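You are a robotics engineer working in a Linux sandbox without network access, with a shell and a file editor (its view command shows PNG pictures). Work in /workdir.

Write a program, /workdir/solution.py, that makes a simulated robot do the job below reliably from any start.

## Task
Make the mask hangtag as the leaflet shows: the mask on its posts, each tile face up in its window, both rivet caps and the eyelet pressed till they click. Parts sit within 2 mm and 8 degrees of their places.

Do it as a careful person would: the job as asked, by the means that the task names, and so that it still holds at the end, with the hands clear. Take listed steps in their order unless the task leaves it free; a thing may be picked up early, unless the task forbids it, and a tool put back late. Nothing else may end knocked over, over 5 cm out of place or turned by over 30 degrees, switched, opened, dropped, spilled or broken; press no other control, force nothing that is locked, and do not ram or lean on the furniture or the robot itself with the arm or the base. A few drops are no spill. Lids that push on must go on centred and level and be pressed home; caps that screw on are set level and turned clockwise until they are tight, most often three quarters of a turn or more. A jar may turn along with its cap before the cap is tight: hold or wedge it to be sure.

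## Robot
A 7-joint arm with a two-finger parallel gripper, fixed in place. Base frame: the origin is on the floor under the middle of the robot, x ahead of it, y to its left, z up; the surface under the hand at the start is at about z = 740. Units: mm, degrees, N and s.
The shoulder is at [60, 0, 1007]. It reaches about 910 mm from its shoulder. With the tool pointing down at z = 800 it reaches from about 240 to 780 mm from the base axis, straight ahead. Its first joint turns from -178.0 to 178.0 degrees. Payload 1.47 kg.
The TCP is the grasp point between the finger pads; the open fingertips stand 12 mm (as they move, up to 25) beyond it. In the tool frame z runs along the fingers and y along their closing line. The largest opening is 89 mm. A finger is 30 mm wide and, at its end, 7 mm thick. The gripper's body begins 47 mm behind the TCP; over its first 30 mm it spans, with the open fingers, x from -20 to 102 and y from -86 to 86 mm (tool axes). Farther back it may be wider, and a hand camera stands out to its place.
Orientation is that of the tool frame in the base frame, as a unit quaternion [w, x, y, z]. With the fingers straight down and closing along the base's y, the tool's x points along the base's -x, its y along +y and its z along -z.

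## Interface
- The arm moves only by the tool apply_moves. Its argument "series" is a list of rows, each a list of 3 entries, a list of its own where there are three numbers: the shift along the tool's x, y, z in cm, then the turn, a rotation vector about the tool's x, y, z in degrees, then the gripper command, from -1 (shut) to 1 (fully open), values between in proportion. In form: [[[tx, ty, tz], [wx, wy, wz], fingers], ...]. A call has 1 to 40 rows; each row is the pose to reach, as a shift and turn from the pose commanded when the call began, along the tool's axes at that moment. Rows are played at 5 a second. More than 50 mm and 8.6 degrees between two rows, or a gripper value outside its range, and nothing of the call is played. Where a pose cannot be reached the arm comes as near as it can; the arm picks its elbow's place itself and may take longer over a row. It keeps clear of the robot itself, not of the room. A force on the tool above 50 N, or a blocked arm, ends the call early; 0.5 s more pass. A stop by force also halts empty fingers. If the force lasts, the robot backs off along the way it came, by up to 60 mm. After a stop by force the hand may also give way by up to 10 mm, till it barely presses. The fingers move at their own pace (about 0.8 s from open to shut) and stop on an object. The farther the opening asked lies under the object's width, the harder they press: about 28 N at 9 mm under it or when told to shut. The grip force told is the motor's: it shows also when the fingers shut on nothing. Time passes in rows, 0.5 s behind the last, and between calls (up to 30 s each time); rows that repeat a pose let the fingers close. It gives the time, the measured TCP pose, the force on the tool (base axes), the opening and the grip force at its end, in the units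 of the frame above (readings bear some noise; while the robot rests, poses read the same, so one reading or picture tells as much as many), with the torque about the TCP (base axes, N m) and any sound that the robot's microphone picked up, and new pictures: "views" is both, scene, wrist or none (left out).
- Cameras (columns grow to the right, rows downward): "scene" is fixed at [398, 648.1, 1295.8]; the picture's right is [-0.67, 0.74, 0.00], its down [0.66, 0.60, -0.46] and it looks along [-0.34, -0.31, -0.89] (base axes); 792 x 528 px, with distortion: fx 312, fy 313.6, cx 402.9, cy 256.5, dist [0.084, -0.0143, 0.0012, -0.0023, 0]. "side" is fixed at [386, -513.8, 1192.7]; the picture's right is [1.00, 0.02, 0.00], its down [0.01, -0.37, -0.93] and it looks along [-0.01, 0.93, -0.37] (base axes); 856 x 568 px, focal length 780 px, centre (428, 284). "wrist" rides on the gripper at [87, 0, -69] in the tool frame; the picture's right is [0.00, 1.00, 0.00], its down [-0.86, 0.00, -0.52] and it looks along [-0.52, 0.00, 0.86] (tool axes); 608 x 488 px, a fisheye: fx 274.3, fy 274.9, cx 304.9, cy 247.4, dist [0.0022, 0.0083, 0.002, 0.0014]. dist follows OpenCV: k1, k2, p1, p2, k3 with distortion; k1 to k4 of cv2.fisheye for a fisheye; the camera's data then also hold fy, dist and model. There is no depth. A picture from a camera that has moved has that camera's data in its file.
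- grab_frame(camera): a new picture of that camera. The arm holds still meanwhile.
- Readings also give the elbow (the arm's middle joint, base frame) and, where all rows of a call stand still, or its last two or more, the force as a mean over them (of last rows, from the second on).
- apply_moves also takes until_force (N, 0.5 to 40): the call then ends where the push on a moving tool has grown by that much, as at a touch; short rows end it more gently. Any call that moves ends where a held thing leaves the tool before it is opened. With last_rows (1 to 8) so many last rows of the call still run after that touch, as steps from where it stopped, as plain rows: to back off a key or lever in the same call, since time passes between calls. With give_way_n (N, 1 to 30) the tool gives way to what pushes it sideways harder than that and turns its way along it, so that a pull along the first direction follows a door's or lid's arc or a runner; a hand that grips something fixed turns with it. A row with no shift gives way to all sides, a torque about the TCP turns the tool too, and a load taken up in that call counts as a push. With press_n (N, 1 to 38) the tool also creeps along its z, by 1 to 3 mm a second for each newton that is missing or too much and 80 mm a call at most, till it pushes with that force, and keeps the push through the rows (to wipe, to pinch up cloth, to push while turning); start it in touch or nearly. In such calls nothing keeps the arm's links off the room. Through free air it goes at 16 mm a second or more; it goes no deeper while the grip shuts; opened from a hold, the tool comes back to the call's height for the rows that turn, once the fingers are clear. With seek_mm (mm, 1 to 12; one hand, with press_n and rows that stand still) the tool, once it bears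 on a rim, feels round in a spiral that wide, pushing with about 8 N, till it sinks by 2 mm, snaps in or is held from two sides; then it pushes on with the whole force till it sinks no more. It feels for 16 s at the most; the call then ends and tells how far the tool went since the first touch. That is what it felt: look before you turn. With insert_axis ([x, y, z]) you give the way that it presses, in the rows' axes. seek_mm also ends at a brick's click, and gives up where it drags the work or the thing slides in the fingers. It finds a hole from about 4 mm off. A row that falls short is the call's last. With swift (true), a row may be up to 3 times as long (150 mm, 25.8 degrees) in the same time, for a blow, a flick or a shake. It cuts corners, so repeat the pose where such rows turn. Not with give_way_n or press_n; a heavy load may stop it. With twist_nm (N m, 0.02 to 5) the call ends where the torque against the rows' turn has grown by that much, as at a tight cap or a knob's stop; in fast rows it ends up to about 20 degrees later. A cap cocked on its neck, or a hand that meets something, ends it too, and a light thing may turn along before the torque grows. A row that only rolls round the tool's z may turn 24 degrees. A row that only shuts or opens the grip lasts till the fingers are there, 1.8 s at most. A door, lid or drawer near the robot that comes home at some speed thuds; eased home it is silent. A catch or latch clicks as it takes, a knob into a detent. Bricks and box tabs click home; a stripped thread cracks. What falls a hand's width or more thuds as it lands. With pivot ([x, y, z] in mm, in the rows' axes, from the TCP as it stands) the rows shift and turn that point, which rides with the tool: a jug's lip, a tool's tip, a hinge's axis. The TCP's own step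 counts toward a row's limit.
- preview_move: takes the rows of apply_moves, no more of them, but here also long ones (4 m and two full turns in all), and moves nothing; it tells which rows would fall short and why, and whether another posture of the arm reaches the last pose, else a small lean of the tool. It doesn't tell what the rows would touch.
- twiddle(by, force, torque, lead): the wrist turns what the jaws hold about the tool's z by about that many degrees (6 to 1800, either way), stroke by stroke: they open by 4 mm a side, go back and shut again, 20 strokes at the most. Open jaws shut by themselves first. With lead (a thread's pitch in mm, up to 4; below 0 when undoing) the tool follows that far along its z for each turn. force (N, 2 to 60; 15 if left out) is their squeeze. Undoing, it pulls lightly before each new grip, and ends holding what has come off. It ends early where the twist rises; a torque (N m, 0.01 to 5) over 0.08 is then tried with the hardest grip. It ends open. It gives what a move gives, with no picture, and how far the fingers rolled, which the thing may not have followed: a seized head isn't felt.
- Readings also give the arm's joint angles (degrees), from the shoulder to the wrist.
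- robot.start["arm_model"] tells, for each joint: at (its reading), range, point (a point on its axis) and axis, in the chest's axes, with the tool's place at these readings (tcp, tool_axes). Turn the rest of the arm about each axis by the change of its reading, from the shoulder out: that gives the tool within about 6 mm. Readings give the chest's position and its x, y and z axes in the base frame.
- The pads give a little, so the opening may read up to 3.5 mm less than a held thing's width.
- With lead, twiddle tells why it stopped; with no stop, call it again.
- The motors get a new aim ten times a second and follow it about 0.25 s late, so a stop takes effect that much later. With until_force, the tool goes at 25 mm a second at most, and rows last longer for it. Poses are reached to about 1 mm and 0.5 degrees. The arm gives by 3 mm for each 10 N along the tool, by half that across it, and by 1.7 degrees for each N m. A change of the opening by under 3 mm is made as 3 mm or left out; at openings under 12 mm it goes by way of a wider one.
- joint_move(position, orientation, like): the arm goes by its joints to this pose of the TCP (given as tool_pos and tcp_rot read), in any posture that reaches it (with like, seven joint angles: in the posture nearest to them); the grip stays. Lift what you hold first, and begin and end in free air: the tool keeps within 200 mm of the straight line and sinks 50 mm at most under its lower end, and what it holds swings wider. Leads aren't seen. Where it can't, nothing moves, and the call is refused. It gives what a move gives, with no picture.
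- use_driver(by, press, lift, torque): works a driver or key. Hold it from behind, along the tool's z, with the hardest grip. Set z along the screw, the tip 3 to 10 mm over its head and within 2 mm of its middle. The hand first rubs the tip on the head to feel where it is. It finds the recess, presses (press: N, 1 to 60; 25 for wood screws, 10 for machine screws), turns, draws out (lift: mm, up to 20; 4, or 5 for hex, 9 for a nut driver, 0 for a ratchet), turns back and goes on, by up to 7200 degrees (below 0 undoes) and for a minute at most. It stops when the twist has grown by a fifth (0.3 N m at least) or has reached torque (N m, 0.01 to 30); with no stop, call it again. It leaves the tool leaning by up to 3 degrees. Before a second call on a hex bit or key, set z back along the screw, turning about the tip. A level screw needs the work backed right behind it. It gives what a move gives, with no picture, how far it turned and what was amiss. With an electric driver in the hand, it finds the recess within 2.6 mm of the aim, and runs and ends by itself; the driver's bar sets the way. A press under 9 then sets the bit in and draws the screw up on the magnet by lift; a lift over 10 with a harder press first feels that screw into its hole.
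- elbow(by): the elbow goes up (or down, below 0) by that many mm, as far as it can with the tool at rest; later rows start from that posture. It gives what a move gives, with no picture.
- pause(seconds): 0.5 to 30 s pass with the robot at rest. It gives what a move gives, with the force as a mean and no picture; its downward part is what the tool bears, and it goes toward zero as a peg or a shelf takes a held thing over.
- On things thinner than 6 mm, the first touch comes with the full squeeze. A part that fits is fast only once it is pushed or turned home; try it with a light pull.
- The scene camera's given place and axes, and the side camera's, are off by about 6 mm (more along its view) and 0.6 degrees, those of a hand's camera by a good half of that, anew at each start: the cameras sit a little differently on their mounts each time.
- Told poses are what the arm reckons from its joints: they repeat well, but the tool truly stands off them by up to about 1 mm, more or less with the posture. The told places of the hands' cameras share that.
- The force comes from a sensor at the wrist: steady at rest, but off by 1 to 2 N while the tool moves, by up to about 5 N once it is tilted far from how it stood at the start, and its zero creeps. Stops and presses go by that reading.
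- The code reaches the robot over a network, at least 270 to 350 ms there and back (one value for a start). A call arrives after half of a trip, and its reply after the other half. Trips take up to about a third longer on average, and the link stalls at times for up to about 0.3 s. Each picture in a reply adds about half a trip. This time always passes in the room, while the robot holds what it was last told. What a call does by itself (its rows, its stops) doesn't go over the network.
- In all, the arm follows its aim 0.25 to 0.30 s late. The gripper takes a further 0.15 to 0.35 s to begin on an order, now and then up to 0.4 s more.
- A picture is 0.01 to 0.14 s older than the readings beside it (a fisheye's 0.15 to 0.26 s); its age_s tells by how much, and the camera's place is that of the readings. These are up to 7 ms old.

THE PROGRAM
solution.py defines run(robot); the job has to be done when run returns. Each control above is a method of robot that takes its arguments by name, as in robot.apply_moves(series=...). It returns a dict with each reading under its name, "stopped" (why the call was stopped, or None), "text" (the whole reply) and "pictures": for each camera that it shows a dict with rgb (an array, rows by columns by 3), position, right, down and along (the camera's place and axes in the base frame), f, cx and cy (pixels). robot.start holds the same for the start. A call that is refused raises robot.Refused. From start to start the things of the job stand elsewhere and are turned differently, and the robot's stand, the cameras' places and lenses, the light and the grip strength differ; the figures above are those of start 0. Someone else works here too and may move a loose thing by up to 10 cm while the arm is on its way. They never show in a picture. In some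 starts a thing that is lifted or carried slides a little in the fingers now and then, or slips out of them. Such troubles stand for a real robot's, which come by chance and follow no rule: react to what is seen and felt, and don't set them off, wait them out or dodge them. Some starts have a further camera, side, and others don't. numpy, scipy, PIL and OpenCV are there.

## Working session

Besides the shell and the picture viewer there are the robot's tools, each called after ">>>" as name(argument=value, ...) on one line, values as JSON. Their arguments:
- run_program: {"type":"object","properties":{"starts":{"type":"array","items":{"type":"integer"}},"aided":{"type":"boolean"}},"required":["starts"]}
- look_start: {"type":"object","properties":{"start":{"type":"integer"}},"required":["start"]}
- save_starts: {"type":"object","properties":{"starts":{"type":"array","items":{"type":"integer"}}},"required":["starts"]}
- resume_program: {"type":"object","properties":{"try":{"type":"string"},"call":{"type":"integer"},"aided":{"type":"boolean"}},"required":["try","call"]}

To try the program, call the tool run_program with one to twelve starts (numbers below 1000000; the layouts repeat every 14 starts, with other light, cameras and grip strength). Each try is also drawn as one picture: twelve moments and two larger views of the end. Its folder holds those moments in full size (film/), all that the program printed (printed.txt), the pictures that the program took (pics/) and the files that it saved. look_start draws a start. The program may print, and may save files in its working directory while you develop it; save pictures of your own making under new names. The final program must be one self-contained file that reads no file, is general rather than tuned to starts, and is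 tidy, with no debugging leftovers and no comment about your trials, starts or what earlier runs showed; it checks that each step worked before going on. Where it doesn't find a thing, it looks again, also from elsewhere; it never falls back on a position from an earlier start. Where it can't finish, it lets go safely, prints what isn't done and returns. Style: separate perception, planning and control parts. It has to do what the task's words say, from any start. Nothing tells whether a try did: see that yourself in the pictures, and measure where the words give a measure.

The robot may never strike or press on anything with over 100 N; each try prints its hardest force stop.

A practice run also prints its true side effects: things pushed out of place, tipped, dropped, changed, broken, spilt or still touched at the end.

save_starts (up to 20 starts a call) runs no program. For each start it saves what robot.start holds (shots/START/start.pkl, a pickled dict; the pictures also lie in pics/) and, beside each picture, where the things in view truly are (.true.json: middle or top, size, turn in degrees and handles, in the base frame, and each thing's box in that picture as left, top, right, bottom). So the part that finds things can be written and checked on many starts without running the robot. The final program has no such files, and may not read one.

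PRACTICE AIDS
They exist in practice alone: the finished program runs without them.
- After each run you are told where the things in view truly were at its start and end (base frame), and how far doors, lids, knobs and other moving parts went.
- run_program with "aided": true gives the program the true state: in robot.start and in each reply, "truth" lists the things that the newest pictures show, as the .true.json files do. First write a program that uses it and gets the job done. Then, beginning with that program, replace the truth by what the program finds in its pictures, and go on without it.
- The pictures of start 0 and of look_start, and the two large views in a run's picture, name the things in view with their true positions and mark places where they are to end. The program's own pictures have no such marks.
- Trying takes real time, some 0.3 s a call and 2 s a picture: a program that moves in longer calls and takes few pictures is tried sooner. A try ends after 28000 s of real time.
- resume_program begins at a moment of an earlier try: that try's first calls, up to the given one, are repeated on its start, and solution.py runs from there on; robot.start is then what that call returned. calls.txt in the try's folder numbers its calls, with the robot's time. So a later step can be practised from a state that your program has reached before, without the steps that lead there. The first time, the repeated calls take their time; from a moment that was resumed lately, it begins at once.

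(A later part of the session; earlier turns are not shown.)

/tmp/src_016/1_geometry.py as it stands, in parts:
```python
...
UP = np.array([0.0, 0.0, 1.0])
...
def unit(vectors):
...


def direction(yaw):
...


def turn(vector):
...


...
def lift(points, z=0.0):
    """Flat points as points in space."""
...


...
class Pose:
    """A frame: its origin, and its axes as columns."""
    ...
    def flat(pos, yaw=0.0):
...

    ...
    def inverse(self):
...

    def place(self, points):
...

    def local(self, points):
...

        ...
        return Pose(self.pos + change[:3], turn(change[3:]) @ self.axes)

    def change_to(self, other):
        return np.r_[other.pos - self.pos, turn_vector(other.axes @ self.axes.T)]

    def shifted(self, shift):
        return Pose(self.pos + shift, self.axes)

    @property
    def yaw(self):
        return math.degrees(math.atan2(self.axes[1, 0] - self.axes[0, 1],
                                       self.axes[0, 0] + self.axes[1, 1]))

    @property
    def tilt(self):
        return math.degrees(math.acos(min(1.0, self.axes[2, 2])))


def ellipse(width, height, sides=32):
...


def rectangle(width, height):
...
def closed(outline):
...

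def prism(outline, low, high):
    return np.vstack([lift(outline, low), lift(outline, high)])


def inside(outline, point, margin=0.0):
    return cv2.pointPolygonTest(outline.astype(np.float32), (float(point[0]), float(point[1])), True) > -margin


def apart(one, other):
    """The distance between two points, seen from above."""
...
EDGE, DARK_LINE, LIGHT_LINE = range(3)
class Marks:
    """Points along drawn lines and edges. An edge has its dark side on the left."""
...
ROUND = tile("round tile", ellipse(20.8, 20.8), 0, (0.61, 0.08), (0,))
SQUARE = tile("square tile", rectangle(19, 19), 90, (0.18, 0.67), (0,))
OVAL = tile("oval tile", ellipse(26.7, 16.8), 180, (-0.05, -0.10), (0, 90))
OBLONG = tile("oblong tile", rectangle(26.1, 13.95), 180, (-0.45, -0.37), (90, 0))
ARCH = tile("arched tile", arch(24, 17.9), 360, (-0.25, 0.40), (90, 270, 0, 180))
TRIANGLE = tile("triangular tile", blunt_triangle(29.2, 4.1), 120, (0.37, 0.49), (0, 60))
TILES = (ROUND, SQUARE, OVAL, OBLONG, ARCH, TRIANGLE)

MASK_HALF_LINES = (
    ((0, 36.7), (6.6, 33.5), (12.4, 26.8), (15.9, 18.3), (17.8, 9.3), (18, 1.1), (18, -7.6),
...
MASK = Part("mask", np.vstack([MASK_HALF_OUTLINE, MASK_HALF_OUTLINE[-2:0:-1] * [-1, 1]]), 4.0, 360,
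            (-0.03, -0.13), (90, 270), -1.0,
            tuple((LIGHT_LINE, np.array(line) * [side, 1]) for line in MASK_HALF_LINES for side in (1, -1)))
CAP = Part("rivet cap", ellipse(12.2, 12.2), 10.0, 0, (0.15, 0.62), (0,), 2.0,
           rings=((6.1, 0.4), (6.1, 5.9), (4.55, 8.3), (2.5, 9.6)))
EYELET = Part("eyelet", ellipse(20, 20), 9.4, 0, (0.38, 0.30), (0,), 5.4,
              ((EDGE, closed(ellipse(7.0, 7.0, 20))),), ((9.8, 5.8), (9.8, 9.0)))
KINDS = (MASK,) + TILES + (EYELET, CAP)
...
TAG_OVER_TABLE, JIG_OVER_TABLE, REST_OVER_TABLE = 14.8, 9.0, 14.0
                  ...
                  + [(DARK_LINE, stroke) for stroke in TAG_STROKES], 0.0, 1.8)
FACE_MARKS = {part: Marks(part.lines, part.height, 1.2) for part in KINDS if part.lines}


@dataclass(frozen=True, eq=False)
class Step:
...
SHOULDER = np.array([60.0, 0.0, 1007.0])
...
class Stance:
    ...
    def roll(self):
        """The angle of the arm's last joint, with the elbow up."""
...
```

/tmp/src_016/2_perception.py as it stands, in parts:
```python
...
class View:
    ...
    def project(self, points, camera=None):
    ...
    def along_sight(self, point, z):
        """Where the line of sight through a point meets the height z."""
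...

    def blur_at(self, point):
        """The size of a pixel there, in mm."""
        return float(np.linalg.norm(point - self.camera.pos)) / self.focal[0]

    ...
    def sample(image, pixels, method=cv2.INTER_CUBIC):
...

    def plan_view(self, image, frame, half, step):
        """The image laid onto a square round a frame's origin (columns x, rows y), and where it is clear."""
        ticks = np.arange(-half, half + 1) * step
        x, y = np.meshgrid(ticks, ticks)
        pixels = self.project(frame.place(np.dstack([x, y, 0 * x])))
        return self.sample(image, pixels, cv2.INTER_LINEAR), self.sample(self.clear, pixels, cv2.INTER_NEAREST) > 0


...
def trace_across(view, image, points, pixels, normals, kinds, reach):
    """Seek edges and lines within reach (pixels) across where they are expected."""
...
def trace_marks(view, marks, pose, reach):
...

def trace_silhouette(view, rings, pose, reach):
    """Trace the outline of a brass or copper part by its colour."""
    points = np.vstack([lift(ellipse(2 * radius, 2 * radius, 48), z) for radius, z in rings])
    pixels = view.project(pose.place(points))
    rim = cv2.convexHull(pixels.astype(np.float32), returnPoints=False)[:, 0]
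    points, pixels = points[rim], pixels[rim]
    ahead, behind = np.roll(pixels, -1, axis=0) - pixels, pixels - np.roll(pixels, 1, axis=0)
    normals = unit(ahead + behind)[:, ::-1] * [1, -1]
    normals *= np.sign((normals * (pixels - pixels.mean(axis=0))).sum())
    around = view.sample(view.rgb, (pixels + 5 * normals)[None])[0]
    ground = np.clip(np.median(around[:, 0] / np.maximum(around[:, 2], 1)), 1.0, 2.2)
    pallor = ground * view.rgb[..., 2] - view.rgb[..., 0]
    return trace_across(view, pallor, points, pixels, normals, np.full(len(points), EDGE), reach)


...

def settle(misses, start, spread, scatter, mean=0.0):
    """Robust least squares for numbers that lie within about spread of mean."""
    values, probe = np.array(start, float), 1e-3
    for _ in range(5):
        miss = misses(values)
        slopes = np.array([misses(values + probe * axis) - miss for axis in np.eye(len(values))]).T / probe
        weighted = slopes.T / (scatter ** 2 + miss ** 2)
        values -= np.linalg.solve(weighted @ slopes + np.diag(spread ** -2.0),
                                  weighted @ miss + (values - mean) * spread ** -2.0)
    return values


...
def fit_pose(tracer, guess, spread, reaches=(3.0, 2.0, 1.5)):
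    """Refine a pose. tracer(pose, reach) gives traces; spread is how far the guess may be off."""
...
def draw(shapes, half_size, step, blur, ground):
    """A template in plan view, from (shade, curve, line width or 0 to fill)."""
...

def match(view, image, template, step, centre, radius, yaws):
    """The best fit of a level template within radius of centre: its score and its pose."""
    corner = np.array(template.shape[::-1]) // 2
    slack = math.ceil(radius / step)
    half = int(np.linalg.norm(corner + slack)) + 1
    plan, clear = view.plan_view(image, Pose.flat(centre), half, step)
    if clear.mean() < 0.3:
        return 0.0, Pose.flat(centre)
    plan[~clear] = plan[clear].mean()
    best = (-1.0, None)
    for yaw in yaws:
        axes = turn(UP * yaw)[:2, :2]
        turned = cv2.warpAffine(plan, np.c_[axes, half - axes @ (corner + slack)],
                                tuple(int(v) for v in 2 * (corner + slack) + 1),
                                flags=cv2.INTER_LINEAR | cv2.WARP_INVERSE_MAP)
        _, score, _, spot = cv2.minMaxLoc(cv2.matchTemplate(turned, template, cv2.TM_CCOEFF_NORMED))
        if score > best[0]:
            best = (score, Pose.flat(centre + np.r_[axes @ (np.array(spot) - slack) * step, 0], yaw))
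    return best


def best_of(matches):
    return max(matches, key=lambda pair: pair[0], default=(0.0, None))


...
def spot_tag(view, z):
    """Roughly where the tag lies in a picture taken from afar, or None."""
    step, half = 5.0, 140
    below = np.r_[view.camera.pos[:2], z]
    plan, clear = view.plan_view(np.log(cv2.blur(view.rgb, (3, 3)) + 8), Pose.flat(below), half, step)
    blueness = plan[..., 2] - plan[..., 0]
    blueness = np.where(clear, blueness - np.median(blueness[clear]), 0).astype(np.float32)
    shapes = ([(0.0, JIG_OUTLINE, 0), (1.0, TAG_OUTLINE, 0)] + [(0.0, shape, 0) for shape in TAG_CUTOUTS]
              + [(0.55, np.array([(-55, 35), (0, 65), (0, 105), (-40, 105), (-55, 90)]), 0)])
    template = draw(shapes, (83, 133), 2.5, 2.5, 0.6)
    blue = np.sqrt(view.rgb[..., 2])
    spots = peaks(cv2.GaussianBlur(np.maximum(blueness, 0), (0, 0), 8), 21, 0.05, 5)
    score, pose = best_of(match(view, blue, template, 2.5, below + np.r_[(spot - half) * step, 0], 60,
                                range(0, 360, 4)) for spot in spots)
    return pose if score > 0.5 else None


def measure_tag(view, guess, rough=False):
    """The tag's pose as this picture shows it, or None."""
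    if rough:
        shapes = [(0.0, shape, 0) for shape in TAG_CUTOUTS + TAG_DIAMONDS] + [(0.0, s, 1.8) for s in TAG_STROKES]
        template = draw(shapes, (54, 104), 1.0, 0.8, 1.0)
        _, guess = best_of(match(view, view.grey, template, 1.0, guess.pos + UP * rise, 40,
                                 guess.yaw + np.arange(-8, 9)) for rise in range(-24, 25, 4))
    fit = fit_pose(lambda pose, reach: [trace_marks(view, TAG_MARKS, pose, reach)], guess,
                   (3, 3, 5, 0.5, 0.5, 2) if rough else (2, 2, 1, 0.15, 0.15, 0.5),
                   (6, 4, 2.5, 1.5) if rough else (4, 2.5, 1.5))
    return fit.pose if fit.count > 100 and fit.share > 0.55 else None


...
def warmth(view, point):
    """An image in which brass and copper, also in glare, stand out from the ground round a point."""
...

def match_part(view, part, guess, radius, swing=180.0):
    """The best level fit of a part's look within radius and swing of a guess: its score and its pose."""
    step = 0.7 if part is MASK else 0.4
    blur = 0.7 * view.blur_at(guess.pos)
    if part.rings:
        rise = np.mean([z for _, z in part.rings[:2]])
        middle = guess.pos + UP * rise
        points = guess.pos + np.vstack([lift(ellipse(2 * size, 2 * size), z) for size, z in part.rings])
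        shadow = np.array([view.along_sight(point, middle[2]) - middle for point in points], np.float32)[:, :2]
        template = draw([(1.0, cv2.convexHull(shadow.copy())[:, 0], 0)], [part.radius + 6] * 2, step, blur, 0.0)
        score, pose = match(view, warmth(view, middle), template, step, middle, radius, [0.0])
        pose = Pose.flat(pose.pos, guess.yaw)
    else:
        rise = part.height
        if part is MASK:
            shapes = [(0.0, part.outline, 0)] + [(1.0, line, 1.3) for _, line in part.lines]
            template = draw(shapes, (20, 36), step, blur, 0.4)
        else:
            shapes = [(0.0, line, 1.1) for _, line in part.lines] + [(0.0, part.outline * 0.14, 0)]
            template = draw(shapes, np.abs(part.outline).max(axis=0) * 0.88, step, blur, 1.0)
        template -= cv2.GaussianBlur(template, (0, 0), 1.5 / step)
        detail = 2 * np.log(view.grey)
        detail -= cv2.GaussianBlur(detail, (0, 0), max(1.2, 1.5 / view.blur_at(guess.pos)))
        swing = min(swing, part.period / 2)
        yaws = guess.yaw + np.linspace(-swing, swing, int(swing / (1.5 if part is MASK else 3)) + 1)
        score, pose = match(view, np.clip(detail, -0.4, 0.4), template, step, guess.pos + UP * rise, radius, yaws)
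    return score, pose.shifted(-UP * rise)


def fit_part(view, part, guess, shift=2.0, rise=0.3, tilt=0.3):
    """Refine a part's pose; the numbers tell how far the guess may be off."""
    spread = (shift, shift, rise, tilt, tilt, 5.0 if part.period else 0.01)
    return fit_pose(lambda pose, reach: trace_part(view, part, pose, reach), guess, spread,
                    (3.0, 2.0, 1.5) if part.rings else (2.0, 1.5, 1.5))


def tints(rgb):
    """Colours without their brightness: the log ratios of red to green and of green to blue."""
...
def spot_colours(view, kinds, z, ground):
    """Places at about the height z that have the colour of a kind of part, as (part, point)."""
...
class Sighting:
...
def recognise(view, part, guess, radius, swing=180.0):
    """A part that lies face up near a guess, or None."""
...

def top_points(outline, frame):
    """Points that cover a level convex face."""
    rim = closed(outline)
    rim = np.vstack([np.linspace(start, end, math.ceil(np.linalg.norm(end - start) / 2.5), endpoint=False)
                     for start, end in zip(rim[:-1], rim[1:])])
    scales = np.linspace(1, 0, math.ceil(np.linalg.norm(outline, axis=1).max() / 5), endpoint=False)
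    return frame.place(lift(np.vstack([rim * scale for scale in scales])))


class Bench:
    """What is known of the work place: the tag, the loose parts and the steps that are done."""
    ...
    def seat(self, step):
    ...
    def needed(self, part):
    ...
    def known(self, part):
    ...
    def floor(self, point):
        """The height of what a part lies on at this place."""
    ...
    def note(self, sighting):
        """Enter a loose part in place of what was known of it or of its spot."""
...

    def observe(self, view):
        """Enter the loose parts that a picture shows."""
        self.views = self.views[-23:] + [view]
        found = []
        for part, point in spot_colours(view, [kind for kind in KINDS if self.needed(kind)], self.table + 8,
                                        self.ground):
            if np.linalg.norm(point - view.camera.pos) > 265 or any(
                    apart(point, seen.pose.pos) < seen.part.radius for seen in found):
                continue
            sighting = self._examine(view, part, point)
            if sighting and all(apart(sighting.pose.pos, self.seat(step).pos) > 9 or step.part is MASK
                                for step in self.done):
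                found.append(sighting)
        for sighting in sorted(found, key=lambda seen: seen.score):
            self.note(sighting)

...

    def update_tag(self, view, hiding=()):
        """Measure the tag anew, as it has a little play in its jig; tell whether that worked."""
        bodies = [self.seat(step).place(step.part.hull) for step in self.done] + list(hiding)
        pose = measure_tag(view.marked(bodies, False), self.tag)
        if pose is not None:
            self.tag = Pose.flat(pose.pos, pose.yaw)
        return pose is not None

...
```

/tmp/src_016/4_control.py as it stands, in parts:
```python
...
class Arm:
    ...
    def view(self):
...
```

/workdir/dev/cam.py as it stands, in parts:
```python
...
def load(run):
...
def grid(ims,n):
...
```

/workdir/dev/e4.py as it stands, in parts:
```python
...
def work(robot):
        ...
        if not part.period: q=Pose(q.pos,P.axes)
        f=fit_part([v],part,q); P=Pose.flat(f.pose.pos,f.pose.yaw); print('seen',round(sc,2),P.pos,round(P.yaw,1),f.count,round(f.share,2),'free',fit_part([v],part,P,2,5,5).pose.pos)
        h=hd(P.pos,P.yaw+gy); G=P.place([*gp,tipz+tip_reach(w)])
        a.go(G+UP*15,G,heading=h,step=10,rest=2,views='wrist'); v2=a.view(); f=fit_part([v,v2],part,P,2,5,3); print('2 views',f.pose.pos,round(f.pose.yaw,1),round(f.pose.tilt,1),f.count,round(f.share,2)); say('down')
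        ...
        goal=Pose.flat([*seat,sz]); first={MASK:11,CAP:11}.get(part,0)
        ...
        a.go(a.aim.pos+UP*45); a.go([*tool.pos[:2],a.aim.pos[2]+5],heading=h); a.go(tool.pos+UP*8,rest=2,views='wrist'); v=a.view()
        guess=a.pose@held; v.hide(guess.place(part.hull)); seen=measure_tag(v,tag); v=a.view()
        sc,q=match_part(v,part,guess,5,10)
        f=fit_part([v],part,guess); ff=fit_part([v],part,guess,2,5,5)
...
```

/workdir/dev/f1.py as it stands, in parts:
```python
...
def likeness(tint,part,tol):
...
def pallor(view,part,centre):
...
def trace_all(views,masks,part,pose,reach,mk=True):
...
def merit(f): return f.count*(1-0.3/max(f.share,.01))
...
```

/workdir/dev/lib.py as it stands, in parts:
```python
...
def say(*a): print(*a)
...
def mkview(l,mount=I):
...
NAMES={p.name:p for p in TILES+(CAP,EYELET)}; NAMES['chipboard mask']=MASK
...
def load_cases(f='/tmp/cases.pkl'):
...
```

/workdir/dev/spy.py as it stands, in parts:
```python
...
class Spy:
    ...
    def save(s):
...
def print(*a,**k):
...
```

```bash
cd /workdir && python3 - <<'E'
p='src/2_perception.py'; s=open(p).read()
old=s[s.index("def match(view"):s.index("def best_of(")]
new='''def match(view, image, template, step, frame, radius, yaws):
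    """The best fit of a template in a frame's plane, within radius of its origin: its score and its pose."""
    corner = np.array(template.shape[::-1]) // 2
    slack = math.ceil(radius / step)
    half = int(np.linalg.norm(corner + slack)) + 1
    plan, clear = view.plan_view(image, frame, half, step)
    if clear.mean() < 0.3:
        return 0.0, frame
    plan[~clear] = plan[clear].mean()
    best = (-1.0, None)
    for yaw in yaws:
        axes = turn(UP * yaw)[:2, :2]
        turned = cv2.warpAffine(plan, np.c_[axes, half - axes @ (corner + slack)],
                                tuple(int(v) for v in 2 * (corner + slack) + 1),
                                flags=cv2.INTER_LINEAR | cv2.WARP_INVERSE_MAP)
        _, score, _, spot = cv2.minMaxLoc(cv2.matchTemplate(turned, template, cv2.TM_CCOEFF_NORMED))
        if score > best[0]:
            best = (score, frame @ Pose.flat(np.r_[axes @ (np.array(spot) - slack) * step, 0], yaw))
    return best


'''
s=s.replace(old,new)
s=s.replace('''match(view, blue, template, 2.5, below + np.r_[(spot - half) * step, 0], 60,
                                range(0, 360, 4)) for spot in spots)''','''match(view, blue, template, 2.5, Pose.flat(below + np.r_[(spot - half) * step, 0]), 60,
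                                range(0, 360, 4)) for spot in spots)''')
s=s.replace('''match(view, view.grey, template, 1.0, guess.pos + UP * rise, 40,
                                 guess.yaw + np.arange(-8, 9)) for rise in range(-24, 25, 4))''','''match(view, view.grey, template, 1.0, Pose.flat(guess.pos + UP * rise, guess.yaw), 40,
                                 range(-8, 9)) for rise in range(-24, 25, 4))''')
old=s[s.index("def match_part("):s.index("def fit_part(")]
new='''def match_part(view, part, guess, radius, swing=180.0):
    """The best fit of a part's look within radius and swing of a guess, at its tilt: the score and the pose."""
    step = 0.7 if part is MASK else 0.4
    blur = 0.7 * view.blur_at(guess.pos)
    rise = Pose.flat(UP * (np.mean([z for _, z in part.rings[:2]]) if part.rings else part.height))
    frame, swing = guess @ rise, min(swing, part.period / 2)
    if part.rings:
        shadow = frame.local([view.along_sight(point, frame.pos[2]) for point in guess.place(part.body)])
        shadow = cv2.convexHull(shadow[:, :2].astype(np.float32))[:, 0]
        template, image = draw([(1.0, shadow, 0)], [part.radius + 6] * 2, step, blur, 0.0), warmth(view, frame.pos)
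    else:
        if part is MASK:
            shapes = [(0.0, part.outline, 0)] + [(1.0, line, 1.3) for _, line in part.lines]
            template = draw(shapes, (20, 36), step, blur, 0.4)
        else:
            shapes = [(0.0, line, 1.1) for _, line in part.lines] + [(0.0, part.outline * 0.14, 0)]
            template = draw(shapes, np.abs(part.outline).max(axis=0) * 0.88, step, blur, 1.0)
        template -= cv2.GaussianBlur(template, (0, 0), 1.5 / step)
        image = np.clip(view.detail(max(1.2, 1.5 / view.blur_at(guess.pos))), -0.4, 0.4)
    yaws = np.linspace(-swing, swing, int(swing / (1.5 if part is MASK else 3)) + 1)
    score, pose = match(view, image, template, step, frame, radius, yaws)
    return score, pose @ rise.inverse()


'''
s=s.replace(old,new)
s=s.replace('''    def plan_view(''','''    def detail(self, size):
        """The relative brightness against the surroundings within that many pixels."""
        logs = 2 * np.log(self.grey)
        return logs - cv2.GaussianBlur(logs, (0, 0), size)

    def plan_view(''')
s=s.replace('''    detail = 2 * np.log(view.grey)
    detail = np.abs(detail - cv2.GaussianBlur(detail, (0, 0), 2.0))
''','''    detail = np.abs(view.detail(2.0))
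''')
open(p,'w').write(s)
p='src/1_geometry.py'; s=open(p).read()
s=s.replace('''    @property
    def turns(self):''','''    @property
    def body(self):
        """Points that span its true shape. A flat part tapers a little toward its underside."""
        if self.rings:
            return np.vstack([lift(ellipse(2 * radius, 2 * radius, 48), z) for radius, z in self.rings])
        return np.vstack([lift(self.outline * (1 - 1 / np.ptp(self.outline, axis=0))), lift(self.outline, self.height)])

    @property
    def turns(self):''')
s=s.replace("((9.8, 5.8), (9.8, 9.0)))","((9.8, 5.8), (9.8, 9.0), (4.6, 0.0)))")
open(p,'w').write(s)
E
cd dev && cat > f4.py <<'E'
from f1 import *
def leans():
    return [turn(direction(way)*tilt) for tilt,n in ((0,1),(15,6),(30,12),(45,16),(90,24)) for way in np.arange(n)*360/n]
def sees_face(v,pose): return unit(v.camera.pos-pose.pos)@pose.axes[:,2]>0.3
def face_guesses(views,part,centre):
    G=[Pose(centre-a[:,2]*part.height/2,a) for a in leans()]
    M=sorted(((*match_part(v,part,g,12),v) for v in views for g in G if sees_face(v,g)),key=lambda m:-m[0])
    out=[]
    for score,pose,v in M[:8]:
        sight=unit(pose.pos-v.camera.pos)
        out.append(max((pose.shifted(sight*d) for d in np.arange(-15,15.1,1.5)),key=lambda p:sum(match_part(w,part,p,0.4,0)[0] for w in views if sees_face(w,p))))
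    return out,M[0][0]
if __name__=='__main__':
    C=load_cases(); rng=np.random.default_rng(0); ims=[]
    for k,c in enumerate(C):
        t=np.array(c['truth']['centre'],float); part=c['part']; V=c['views']
        if not(part is OVAL or part in TILES and 3<c['truth']['tilt']<170): continue
        p=t+rng.uniform(-4,4,3); t0=time.time(); GS,sc=face_guesses(V,part,p); t1=time.time()
        M=[pallor(v,part,p) for v in V]
        F=sorted((fit_pose(lambda pose,reach:trace_all(V,M,part,pose,reach),g,(3,3,3,15,15,15),(3,2,1.5,1.5)) for g in GS),key=merit,reverse=True); f=F[0]
        cen=f.pose.place(UP*part.height/2)
        print(k,part.name[:5],'score %.2f err %.1f tilt %d/%d n %d sh %.2f merit %d %.1fs'%(sc,np.linalg.norm(cen-t),f.pose.tilt,c['truth']['tilt'],f.count,f.share,merit(f),t1-t0))
E
time python3 f4.py
```

```text
4 oval  score 0.92 err 1.0 tilt 0/0 n 259 sh 0.70 merit 147 3.9s
5 oval  score 0.91 err 0.9 tilt 0/0 n 268 sh 0.72 merit 156 3.1s
10 oblon score 0.48 err 1.0 tilt 89/90 n 130 sh 0.49 merit 50 2.3s
18 oval  score 0.88 err 0.7 tilt 0/0 n 287 sh 0.77 merit 175 2.5s
31 oval  score 0.57 err 1.4 tilt 88/90 n 131 sh 0.54 merit 57 2.4s
32 oval  score 0.74 err 1.1 tilt 89/90 n 122 sh 0.50 merit 49 2.4s
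45 round score 0.66 err 0.8 tilt 88/90 n 151 sh 0.75 merit 90 1.6s
46 oval  score 0.26 err 3.5 tilt 30/180 n 53 sh 0.14 merit -58 2.5s
50 trian score 0.57 err 2.3 tilt 89/90 n 183 sh 0.73 merit 108 2.1s
52 oval  score 0.46 err 4.6 tilt 90/87 n 93 sh 0.38 merit 19 2.2s
58 oval  score 0.86 err 0.9 tilt 14/15 n 235 sh 0.63 merit 123 3.4s
65 oval  score 0.66 err 5.7 tilt 90/90 n 101 sh 0.41 merit 27 3.2s
66 squar score 0.46 err 0.6 tilt 91/91 n 204 sh 0.64 merit 108 2.8s
67 trian score 0.81 err 3.7 tilt 26/25 n 264 sh 0.71 merit 152 2.7s
real	0m43.815s
user	0m40.820s
sys	0m3.178s
```

```bash
cd /workdir/dev && python3 - <<'E'
from lib import *
ims=[]
for k in range(1,15):
    ds=sorted(glob.glob('/workdir/runs/00[78]_start%d'%k))
    if not ds: continue
    L=load(ds[-1].split('/')[-1]); mp,ma,tp,ty=L[0]['cal']; tag=Pose.flat(tp,ty); m=Pose(mp,ma)
    acc=np.zeros((151,251,3),np.float32); best=np.full((151,251),1e9)
    X,Y=np.meshgrid(np.linspace(-750,750,251),np.linspace(450,-450,151)); P=tag.place(np.dstack([X,Y,0*X-15]))
    for l in L[:16]:
        if 'wrist' not in l['pictures']: continue
        v=mkview(l,m); px=v.project(P); ok=v.sample(v.clear,px,cv2.INTER_NEAREST)>0
        d=np.linalg.norm(P[...,:2]-v.camera.pos[:2],axis=-1)/(v.camera.pos[2]-740); ok&=d<best
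        acc[ok]=v.sample(v.rgb,px,cv2.INTER_LINEAR)[ok]; best[ok]=d[ok]
    im=cv2.resize(acc.astype(np.uint8),None,fx=1.5,fy=1.5); s=tag.local(SHOULDER)
    c=(int((s[0]+750)/4),int((450-s[1])/4))
    for r in (460,660): cv2.circle(im,c,r//4,(0,255,0),1)
    cv2.rectangle(im,((750-360)//4,(450-40)//4),((750+360)//4,(450+150)//4),(255,0,0),1); ims.append(im)
save('a1.png',grid(ims,4))
E
```

```text
Traceback (most recent call last):
  File "<stdin>", line 6, in <module>
KeyError: 'cal'
```

View /workdir/v/a1.png

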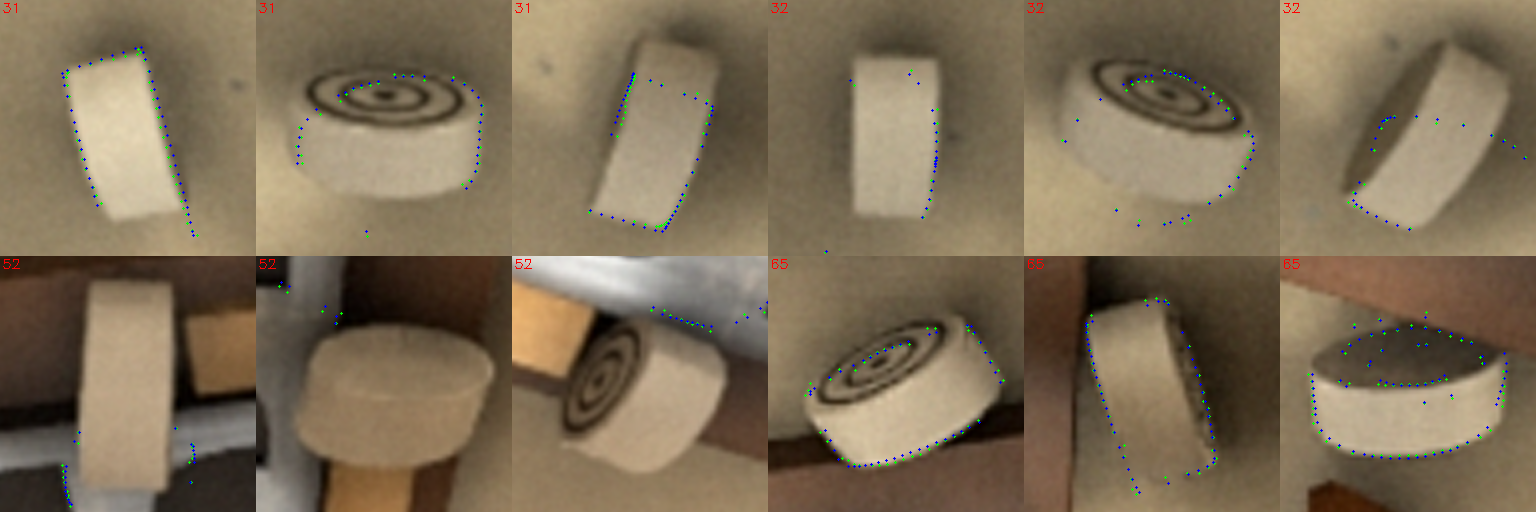

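```bash
cd /workdir/dev && python3 - <<'E'
from lib import *
ims=[]; done=set()
for d in sorted(glob.glob('/workdir/runs/0*_start*'),reverse=True):
    k=int(d.split('start')[-1])%14
    if k in done: continue
    try: L=load(d.split('/')[-1]); mp,ma,tp,ty=L[0]['cal']
    except Exception: continue
    done.add(k); tag=Pose.flat(tp,ty); m=Pose(mp,ma)
    acc=np.zeros((151,251,3),np.float32); best=np.full((151,251),1e9)
    X,Y=np.meshgrid(np.linspace(-750,750,251),np.linspace(450,-450,151)); P=tag.place(np.dstack([X,Y,0*X-15]))
    for l in L[:16]:
        if 'wrist' not in l.get('pictures',{}): continue
        v=mkview(l,m); px=v.project(P); ok=v.sample(v.clear,px,cv2.INTER_NEAREST)>0
        d=np.linalg.norm(P[...,:2]-v.camera.pos[:2],axis=-1)/(v.camera.pos[2]-740); ok&=d<best
        acc[ok]=v.sample(v.rgb,px,cv2.INTER_LINEAR)[ok]; best[ok]=d[ok]
    im=cv2.resize(acc.astype(np.uint8),None,fx=1.5,fy=1.5); s=tag.local(SHOULDER)
    c=(int((s[0]+750)/4),int((450-s[1])/4))
    for r in (460,660): cv2.circle(im,c,r//4,(0,255,0),1)
    cv2.rectangle(im,((750-360)//4,(450-40)//4),((750+360)//4,(450+150)//4),(255,0,0),1); cv2.putText(im,str(k),(4,16),0,.6,(255,0,0),2); ims.append(im)
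save('a1.png',grid(ims,4))
E
```

```text
(no output)
```

View /workdir/v/a1.png

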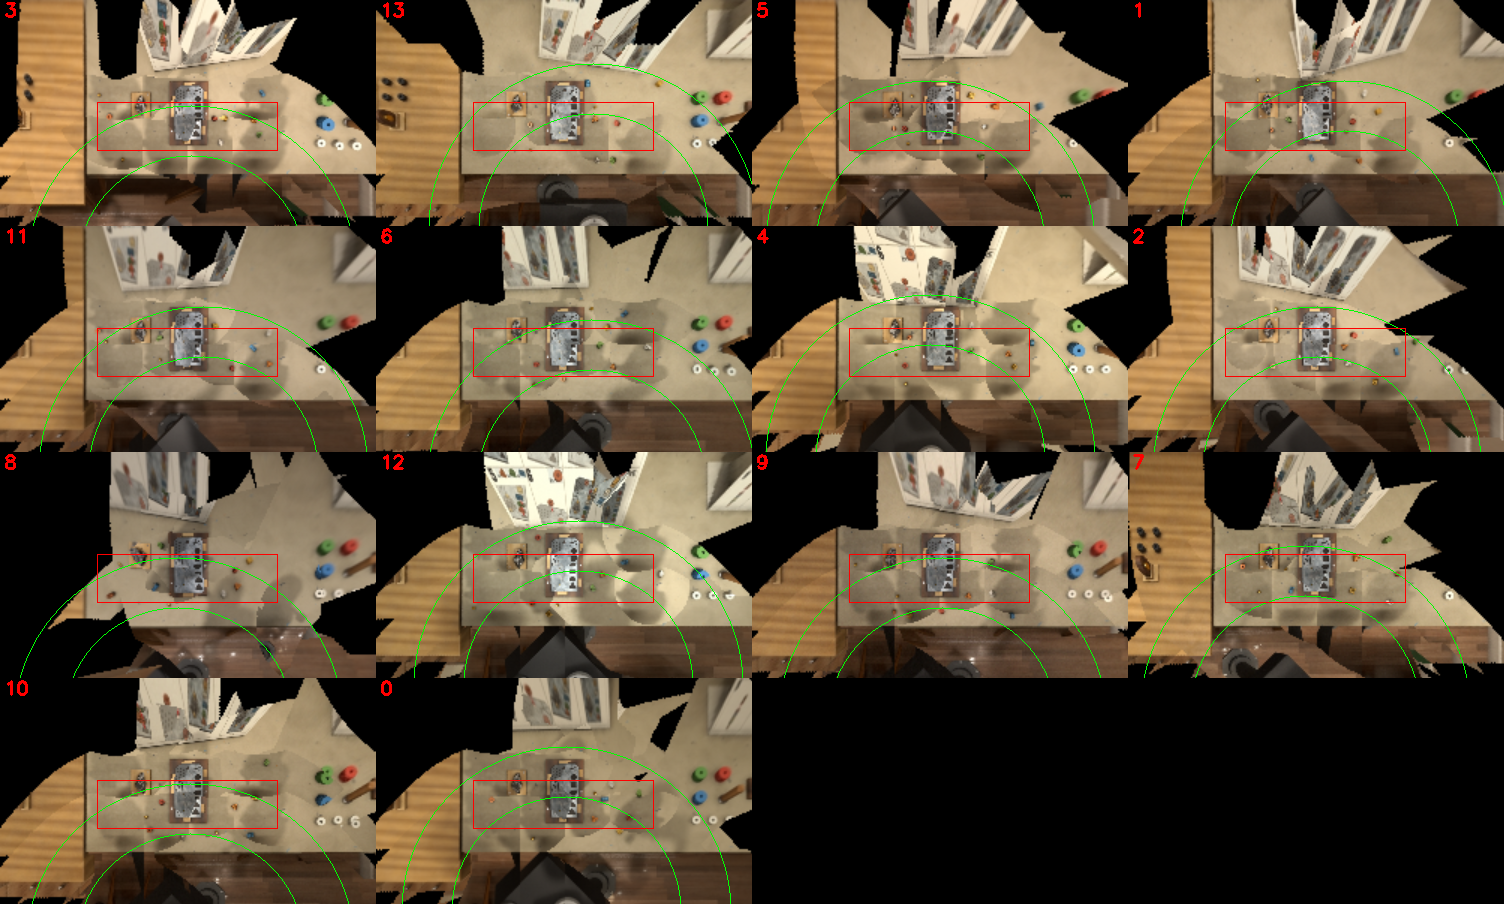

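```bash
cd /workdir && python3 - <<'E'
def edit(p,pairs):
    s=open(p).read()
    for a,b in pairs:
        if isinstance(a,tuple):
            i=s.index(a[0]); j=s.index(a[1],i) if a[1] else len(s); s=s[:i]+b+s[j:]
        else:
            assert s.count(a)==1,(p,a,s.count(a)); s=s.replace(a,b)
    open(p,'w').write(s)
open('dev/ed.py','w').write('''def edit(p,pairs):
    s=open(p).read()
    for a,b in pairs:
        if isinstance(a,tuple):
            i=s.index(a[0]); j=s.index(a[1],i) if a[1] else len(s); s=s[:i]+b+s[j:]
        else:
            assert s.count(a)==1,(p,a,s.count(a)); s=s.replace(a,b)
    open(p,'w').write(s)
''')
edit('src/1_geometry.py',[
(('''    @property
    def hull(self):''','''    @property
    def turns('''),'''    @property
    def hull(self):
        """Points that span its shape."""
        if self.rings:
            return np.vstack([lift(ellipse(2 * radius, 2 * radius, 48), z) for radius, z in self.rings])
        return np.vstack([lift(self.outline), lift(self.outline, self.height)])

    @property
    def middle(self):
        return UP * self.height / 2

'''),
(('def prism(','def inside('),''),
('''FACE_MARKS = {part: Marks(part.lines, part.height, 1.2) for part in KINDS if part.lines}
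''','''FACE_MARKS = {part: Marks(part.lines, part.height, 1.2) for part in KINDS if part.lines}
BACK_MARKS = {part: Marks([(EDGE, closed(ellipse(bore, bore, 28))[::-1])], 0.0, 1.2)
              for part, bore in ((CAP, 5.6), (EYELET, 7.0))}
'''),
("return math.degrees(math.acos(min(1.0, self.axes[2, 2])))","return math.degrees(math.acos(np.clip(self.axes[2, 2], -1, 1)))"),
])
edit('src/2_perception.py',[
("guess.place(part.body)","guess.place(part.hull)"),
('''    def blur_at(self, point):''','''    def facing(self, pose):
        """The cosine of the angle under which a frame's upper side is seen."""
        return float(unit(self.camera.pos - pose.pos) @ pose.axes[:, 2])

    def blur_at(self, point):'''),
(('def trace_silhouette(','def settle('),'''def pallor(view, part, within, around):
    """An image in which a part is darker than its ground, lit or shaded, given pixels within and around it."""
    own, ground = (view.sample(view.rgb, pixels[None])[0] for pixels in (within, around))
    if part.rings:
        ratio = np.clip(np.median(ground[:, 0] / np.maximum(ground[:, 2], 1)), 1.0, 2.2)
        return ratio * view.rgb[..., 2] - view.rgb[..., 0]
    if part is OVAL:
        return -view.grey
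    own, ground = np.median(own, axis=0), unit(np.median(ground, axis=0))
    return view.rgb @ (1.5 * unit((own @ ground) * ground - own)).astype(np.float32)


def trace_silhouette(view, part, pose, reach):
    """Trace the outline of a part by its colour."""
    corners = part.hull
    if not part.rings:
        corners[corners[:, 2] == 0, :2] *= 1 - TILE_TAPER / np.ptp(part.outline, axis=0)
    rim = corners[cv2.convexHull(view.project(pose.place(corners)).astype(np.float32), returnPoints=False)[:, 0]]
    sides = np.roll(rim, -1, axis=0) - rim
    counts = np.maximum(1, np.linalg.norm(sides, axis=1) // (math.inf if part.rings else 1.4)).astype(int)
    shares = np.concatenate([(np.arange(count) + 0.5) / count for count in counts])
    rim, sides = np.repeat(rim, counts, axis=0), np.repeat(sides, counts, axis=0)
    points = rim + sides * shares[:, None]
    pixels = view.project(pose.place(points))
    normals = unit(view.project(pose.place(points + 0.2 * unit(sides))) - pixels)[:, ::-1] * [1, -1]
    image = pallor(view, part, pixels - 5 * normals, pixels + 5 * normals)
    return trace_across(view, image, points, pixels, normals, np.full(len(points), EDGE), reach)


def trace_part(view, part, pose, reach):
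    """Trace a part that stands face up."""
    return ([trace_silhouette(view, part, pose, reach)] if part.rings else []) + (
        [trace_marks(view, FACE_MARKS[part], pose, reach)] if part.lines else [])


'''),
('''def top_points(''','''def likeness(view, part, ground):
    """An image of how well each pixel has a part's colour, at any depth of that colour."""
    tint, own = tints(cv2.GaussianBlur(view.rgb, (0, 0), 0.7)) - ground, np.array(part.tint, np.float32)
    depth = np.clip(tint @ own / (own @ own), 1.0, 1.6)
    like = np.exp(-((tint - depth[..., None] * own) ** 2).sum(axis=-1) / (2 * (0.06 if part is OVAL else 0.12) ** 2))
    return like * np.clip(4 * view.detail(25.0) + 0.4, 0, 1) if part is OVAL else like


def locate_colour(views, images, part, near):
    """The point round near at which all of the likeness images show a patch of the part's size."""
    ticks = np.arange(-16.0, 17.0)
    points = near + np.stack(np.meshgrid(ticks, ticks, ticks), axis=-1).reshape(len(ticks), -1, 3)
    score = 1.0
    for view, image in zip(views, images):
        size = 0.5 * part.radius / view.blur_at(near)
        patch = cv2.GaussianBlur(image, (0, 0), size) - 0.6 * cv2.GaussianBlur(image, (0, 0), 2.5 * size)
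        score = score * np.maximum(view.sample(patch, view.project(points), cv2.INTER_LINEAR), 0.01)
    return points.reshape(-1, 3)[score.argmax()]


def leans(tilts, spacing):
    """Turns that tilt a level part by these angles, in directions about spacing degrees apart."""
    return [turn(direction(way) * tilt) for tilt in tilts for way in np.linspace(
        0, 360, max(1, round(360 * math.sin(math.radians(tilt)) / spacing)), endpoint=False)]


def guess_by_outline(views, part, near, ground):
    """Poses of many different tilts in which a part covers the patch of its colour best."""
    images = [likeness(view, part, ground) for view in views]
    centre = locate_colour(views, images, part, near)
    attitudes = np.array([lean @ turn(UP * yaw) for lean in leans(range(0, 181, 15), 15)
                          for yaw in range(0, part.period or 1, 15)])
    corners = centre + (part.hull - part.middle) @ attitudes.transpose(0, 2, 1)
    cover = np.zeros(len(attitudes))
    for view, image in zip(views, images):
        middle = view.project(centre)
        patch = cv2.getRectSubPix(image, (101, 101), tuple(middle)) - 0.35
        for k, pixels in enumerate(((view.project(corners) - middle + 50) * 16).astype(np.int32)):
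            cover[k] += (patch * cv2.fillConvexPoly(0 * patch, cv2.convexHull(pixels), 1.0, shift=4)).sum()
    chosen = []
    for axes in attitudes[np.argsort(-cover)]:
        if len(chosen) < (40 if part.rings else 24) and all(axes[:, 2] @ other[:, 2] < 0.9 for other in chosen):
            chosen.append(axes)
    return [fit_pose(lambda pose, reach: [trace_silhouette(view, part, pose, reach) for view in views],
                     Pose(centre - axes @ part.middle, axes), (3, 3, 3, 10, 10, 10), (5, 3, 2)).pose for axes in chosen]


def match_face(view, part, near):
    """Matches of a part's printed face round a point, at all the tilts at which it can lean or stand."""
    guesses = [Pose(near - axes @ part.middle, axes)
               for axes in leans((0, 15, 30) if part is MASK else (0, 15, 30, 45, 90), 15)]
    return [match_part(view, part, guess, 20 if part is MASK else 12) for guess in guesses if view.facing(guess) > 0.3]


def guess_by_face(views, part, near):
    """Poses in which a part's printed face fits one picture best, at the depth at which it fits the others."""
    matches = [(score, pose, view) for view in views for score, pose in match_face(view, part, near)]
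    guesses = []
    for _, pose, seen_in in sorted(matches, key=lambda found: -found[0])[:8]:
        sight = unit(pose.pos - seen_in.camera.pos)
        guesses.append(max((pose.shifted(sight * depth) for depth in np.arange(-18, 19, 1.5)), key=lambda guess: sum(
            match_part(view, part, guess, 0.4, 0)[0] for view in views if view.facing(guess) > 0.3)))
    return guesses


def study(views, part, near, ground):
    """A part that lies in any way round a point, from pictures taken all round it, or None."""
    def tracer(pose, reach):
        traces = [] if part is MASK else [trace_silhouette(view, part, pose, reach) for view in views]
        for view in views:
            marks = (FACE_MARKS if view.facing(pose) > 0 else BACK_MARKS).get(part)
            if marks and (abs(view.facing(pose)) > 0.3 or part is MASK):
                traces.append(trace_marks(view, marks, pose, min(reach, 2.0)))
        return traces

    def merit(fit):
        return fit.count * (1 - 0.3 / max(fit.share, 0.01))

    guesses = ([] if part.rings else guess_by_face(views, part, near)) + (
        [] if part is MASK else guess_by_outline(views, part, near, ground))
    fit = max((fit_pose(tracer, guess, (3, 3, 3, 15, 15, 15)) for guess in guesses), key=merit)
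    say('study', part.name, fit.pose.place(part.middle), 'tilt %.0f count %d share %.2f merit %d' % (fit.pose.tilt, fit.count, fit.share, merit(fit)))  #DBG
    if merit(fit) < 5 * len(views):
        return None
    if fit.pose.tilt < (12 if part is CAP else 3):
        return Sighting(part, Pose.flat(fit.pose.place(part.middle) - part.middle, fit.pose.yaw), fit.share)
    return Sighting(part, fit.pose, fit.share)


def top_points('''),
(('    def observe(','    def update_tag('),'''    def observe(self, view, but=None):
        """Enter the loose parts that a picture shows face up, but for one kind."""
        self.views = self.views[-29:] + [view]
        found, kinds = [], [kind for kind in KINDS if self.needed(kind) and kind is not but]
        for part, point in self._spots(view, kinds):
            if any(apart(point, seen.pose.pos) < seen.part.radius for seen in found):
                continue
            sightings = [recognise(view, part, Pose.flat(foot), 20 if part is MASK else 7)
                         for foot in self._footings(view, part, point)]
            sighting = max(filter(None, sightings), key=lambda seen: seen.score, default=None)
            if sighting and all(apart(sighting.pose.pos, self.seat(step).pos) > 9 or step.part is MASK
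                                for step in self.done):
                found.append(sighting)
        for sighting in sorted(found, key=lambda seen: seen.score):
            self.note(sighting)

    def suspects(self, view, part):
        """Places in a picture, the likeliest first, where a part may lie in any way and no other one is known."""
        others = [(seen.part, seen.pose) for seen in self.loose] + [(step.part, self.seat(step)) for step in self.done]
        others = [(other.radius, pose.pos + UP * 0.7 * other.height) for other, pose in others if other is not MASK]
        like, found = likeness(view, part, self.ground), []
        for _, point in self._spots(view, [part]):
            if any(apart(view.along_sight(point, top[2]), top) < radius for radius, top in others):
                continue
            near = max(self._footings(view, part, point), key=lambda foot: foot[2],
                       default=point - UP * 0.7 * part.height) + UP * 0.7 * part.height
            evidence = 0.0 if part is MASK else view.sample(like, view.project(near + lift(ellipse(6, 6)))[None]).mean()
            if part in (MASK, OVAL):
                evidence = max(0.8 * evidence, 1.2 * best_of(match_face(view, part, near))[0])
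            say('suspect', near, '%.2f' % evidence)  #DBG
            if evidence > 0.45:
                found.append((evidence, near))
        return [near for _, near in sorted(found, key=lambda pair: -pair[0])]

    def _spots(self, view, kinds):
        return [(part, point) for part, point in spot_colours(view, kinds, self.table + 8, self.ground)
                if np.linalg.norm(point - view.camera.pos) < 265]

    def _footings(self, view, part, point):
        """Where a part may stand that is seen toward a point: on the table, on the jig or on the tag."""
        rise, levels = 0.7 * part.height, (0.0, JIG_OVER_TABLE, TAG_OVER_TABLE)
        feet = [view.along_sight(point, self.table + level + rise) - UP * rise for level in levels]
        return [foot for foot in feet if abs(self.floor(foot) - foot[2]) < 1 or (part is MASK and foot is feet[-1])]

'''),
])
edit('src/1_geometry.py',[("TILES = (ROUND, SQUARE, OVAL, OBLONG, ARCH, TRIANGLE)\n","TILES = (ROUND, SQUARE, OVAL, OBLONG, ARCH, TRIANGLE)\nTILE_TAPER = 1.0        # how much narrower a tile is at its underside\n")])
E
cd dev && cat > f5.py <<'E'
from lib import *
import lib
from multiprocessing import Pool
lib.say=lambda *a:None
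cv2.setNumThreads(1)
C=load_cases(); G=pickle.load(open('/tmp/grounds.pkl','rb'))
def one(k):
    c=C[k]; rng=np.random.default_rng(k); t=np.array(c['truth']['centre'],float); part=c['part']; V=c['views']
    b=Bench(c['tag'],V); b.ground=G[c['run']]
    for x in c['all']:
        if x['name'] in NAMES and apart(x['centre'],t)>3:
            q=NAMES[x['name']]; b.loose.append(Sighting(q,Pose.flat(np.array(x['centre'])-q.middle),1))
    S=[b.suspects(v,part) for v in V]; ranks=[[i for i,p in enumerate(s) if apart(p,t)<14][:1] for s in S]
    near=next((s[r[0]] for s,r in zip(S,ranks) if r),t+rng.uniform(-4,4,3))
    t0=time.time(); s=study(V,part,near,b.ground)
    if s is None: return 'BAD %d %s none %s'%(k,part.name,ranks)
    cen=s.pose.place(part.middle); err=np.linalg.norm(cen-t)
    bad=abs(s.pose.tilt-c['truth']['tilt'])>9 or err>(3.9 if part is TRIANGLE else 2.4)
    return '%s %d %s near %.0f err %.1f tilt %d/%d sh %.2f %.0fs %s of %s'%('BAD' if bad else '   ',k,part.name[:5],np.linalg.norm(near-t),err,s.pose.tilt,c['truth']['tilt'],s.score,time.time()-t0,ranks,[len(x) for x in S])
if __name__=='__main__':
    ks=[int(a) for a in sys.argv[1:]] or [k for k,c in enumerate(C) if c['truth']['tilt']>3 or k%4==0 or c['part'].rings]
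    with Pool(4) as P:
        for r in P.imap(one,ks): print(r)
E
nproc; time OMP_NUM_THREADS=1 OPENBLAS_NUM_THREADS=1 python3 f5.py
```

```text
2
    0 rivet near 5 err 0.8 tilt 88/90 sh 0.82 9s [[0], [0], [0]] of [1, 1, 1]
    1 rivet near 3 err 0.2 tilt 179/180 sh 0.66 9s [[0], [], [0]] of [1, 0, 1]
    3 round near 4 err 1.4 tilt 178/180 sh 0.81 14s [[0], [0], [0]] of [1, 1, 1]
    4 oval  near 4 err 1.0 tilt 0/0 sh 0.72 17s [[0], [0], [0]] of [3, 2, 2]
    8 arche near 3 err 1.0 tilt 0/0 sh 0.94 21s [[0], [0], [0]] of [1, 1, 1]
    9 arche near 4 err 1.7 tilt 176/180 sh 0.73 22s [[0], [0], [0]] of [1, 1, 1]
    10 oblon near 2 err 1.0 tilt 88/90 sh 0.50 17s [[0], [0], [0]] of [1, 1, 1]
    12 eyele near 1 err 0.8 tilt 41/46 sh 0.63 11s [[0], [], [0]] of [2, 0, 2]
    13 eyele near 2 err 0.2 tilt 45/47 sh 0.68 10s [[1], [0], [0]] of [3, 1, 2]
    14 rivet near 3 err 1.0 tilt 178/180 sh 0.82 10s [[0], [0], [0]] of [1, 1, 1]
    15 rivet near 5 err 0.9 tilt 87/90 sh 0.81 10s [[0], [0], [0]] of [1, 1, 1]
    16 round near 3 err 0.4 tilt 0/0 sh 0.91 15s [[0], [0], [0]] of [1, 1, 1]
    20 squar near 3 err 0.7 tilt 0/0 sh 0.81 16s [[0], [0], [0]] of [1, 1, 1]
    23 oblon near 3 err 0.8 tilt 172/180 sh 0.57 18s [[0], [0], [0]] of [1, 1, 1]
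    24 oblon near 3 err 0.5 tilt 172/180 sh 0.61 19s [[0], [0], [0]] of [1, 1, 1]
    25 rivet near 3 err 1.5 tilt 87/90 sh 0.76 10s [[0], [0], [0]] of [2, 1, 1]
    26 rivet near 3 err 2.2 tilt 149/151 sh 0.72 10s [[0], [0], [0]] of [2, 1, 1]
BAD 27 rivet near 5 err 3.6 tilt 61/180 sh 0.61 10s [[0], [0], [0]] of [2, 1, 1]
    28 rivet near 3 err 1.2 tilt 87/90 sh 0.74 9s [[0], [0], [0]] of [1, 1, 1]
    31 oval  near 4 err 1.6 tilt 88/90 sh 0.59 17s [[], [0], []] of [0, 1, 0]
    32 oval  near 3 err 1.4 tilt 89/90 sh 0.55 15s [[], [], []] of [0, 2, 0]
    34 squar near 4 err 1.5 tilt 175/180 sh 0.70 17s [[0], [0], [0]] of [1, 1, 1]
    36 trian near 4 err 1.3 tilt 0/0 sh 0.86 19s [[1], [0], [0]] of [3, 1, 1]
    37 arche near 4 err 1.8 tilt 177/180 sh 0.63 18s [[0], [0], [0]] of [1, 1, 1]
    40 eyele near 4 err 1.7 tilt 0/0 sh 0.79 9s [[0], [0], [0]] of [3, 1, 3]
    41 eyele near 3 err 1.6 tilt 46/46 sh 0.63 9s [[1], [0], [0]] of [3, 1, 2]
    42 rivet near 2 err 1.1 tilt 87/90 sh 0.86 9s [[0], [0], [0]] of [1, 2, 1]
    43 rivet near 2 err 1.1 tilt 88/90 sh 0.82 8s [[0], [0], [0]] of [1, 1, 1]
    44 round near 4 err 1.2 tilt 0/0 sh 0.92 12s [[0], [0], [0]] of [1, 1, 1]
    45 round near 7 err 0.8 tilt 88/90 sh 0.78 12s [[0], [0], [0]] of [1, 1, 1]
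BAD 46 oval tile none [[], [], []]
    48 squar near 5 err 2.1 tilt 0/0 sh 0.90 15s [[0], [0], [0]] of [1, 1, 1]
    50 trian near 4 err 2.3 tilt 89/90 sh 0.75 14s [[0], [0], [0]] of [1, 2, 1]
    52 oval  near 1 err 1.3 tilt 86/87 sh 0.52 13s [[], [], []] of [0, 0, 0]
    56 eyele near 3 err 1.0 tilt 144/145 sh 0.58 10s [[], [], [0]] of [1, 1, 3]
    57 rivet near 2 err 0.4 tilt 0/0 sh 0.79 8s [[1], [0], [0]] of [2, 2, 1]
    58 oval  near 6 err 0.9 tilt 14/15 sh 0.65 13s [[0], [], [0]] of [1, 0, 2]
    60 trian near 3 err 2.3 tilt 0/0 sh 0.68 15s [[0], [0], [0]] of [1, 3, 1]
    63 eyele near 4 err 0.7 tilt 0/0 sh 0.74 9s [[0], [0], [0]] of [1, 1, 1]
    64 rivet near 4 err 0.3 tilt 87/90 sh 0.68 8s [[1], [0], [0]] of [2, 2, 1]
BAD 65 oval  near 4 err 5.3 tilt 90/90 sh 0.48 11s [[], [], []] of [0, 0, 0]
    66 squar near 5 err 0.5 tilt 91/91 sh 0.60 12s [[0], [0], [0]] of [1, 1, 1]
    67 trian near 4 err 3.7 tilt 25/25 sh 0.72 13s [[0], [0], [0]] of [3, 1, 1]
    68 eyele near 5 err 1.1 tilt 5/5 sh 0.62 6s [[1], [0], [0]] of [4, 3, 2]
real	2m56.595s
user	5m35.331s
sys	0m4.990s
```

```bash
cd /workdir/dev && cat > f6.py <<'E'
from lib import *
import lib
C=load_cases(); G=pickle.load(open('/tmp/grounds.pkl','rb')); ims=[]
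for k in map(int,sys.argv[1:]):
    c=C[k]; t=np.array(c['truth']['centre'],float); part=c['part']; V=c['views']
    b=Bench(c['tag'],V); b.ground=G[c['run']]
    for x in c['all']:
        if x['name'] in NAMES and apart(x['centre'],t)>3:
            q=NAMES[x['name']]; b.loose.append(Sighting(q,Pose.flat(np.array(x['centre'])-q.middle),1))
    for v in V[:2]:
        got=[]; lib.say=lambda *a:got.append(a); b.suspects(v,part)
        im=v.rgb.astype(np.uint8).copy(); lk=np.dstack([likeness(v,part,b.ground)*255]*3).astype(np.uint8)
        for _,p,e in got:
            u=tuple(int(x) for x in v.project(p)); cv2.circle(im,u,14,(0,0,255),1); cv2.putText(im,e,(u[0]+14,u[1]),0,.6,(0,0,255),2)
        ims+=[cv2.resize(x,None,fx=.62,fy=.62,interpolation=cv2.INTER_AREA) for x in (im,lk)]
save('a1.png',grid(ims,4))
E
python3 f6.py 41 68 46 65
```

```text
(no output)
```

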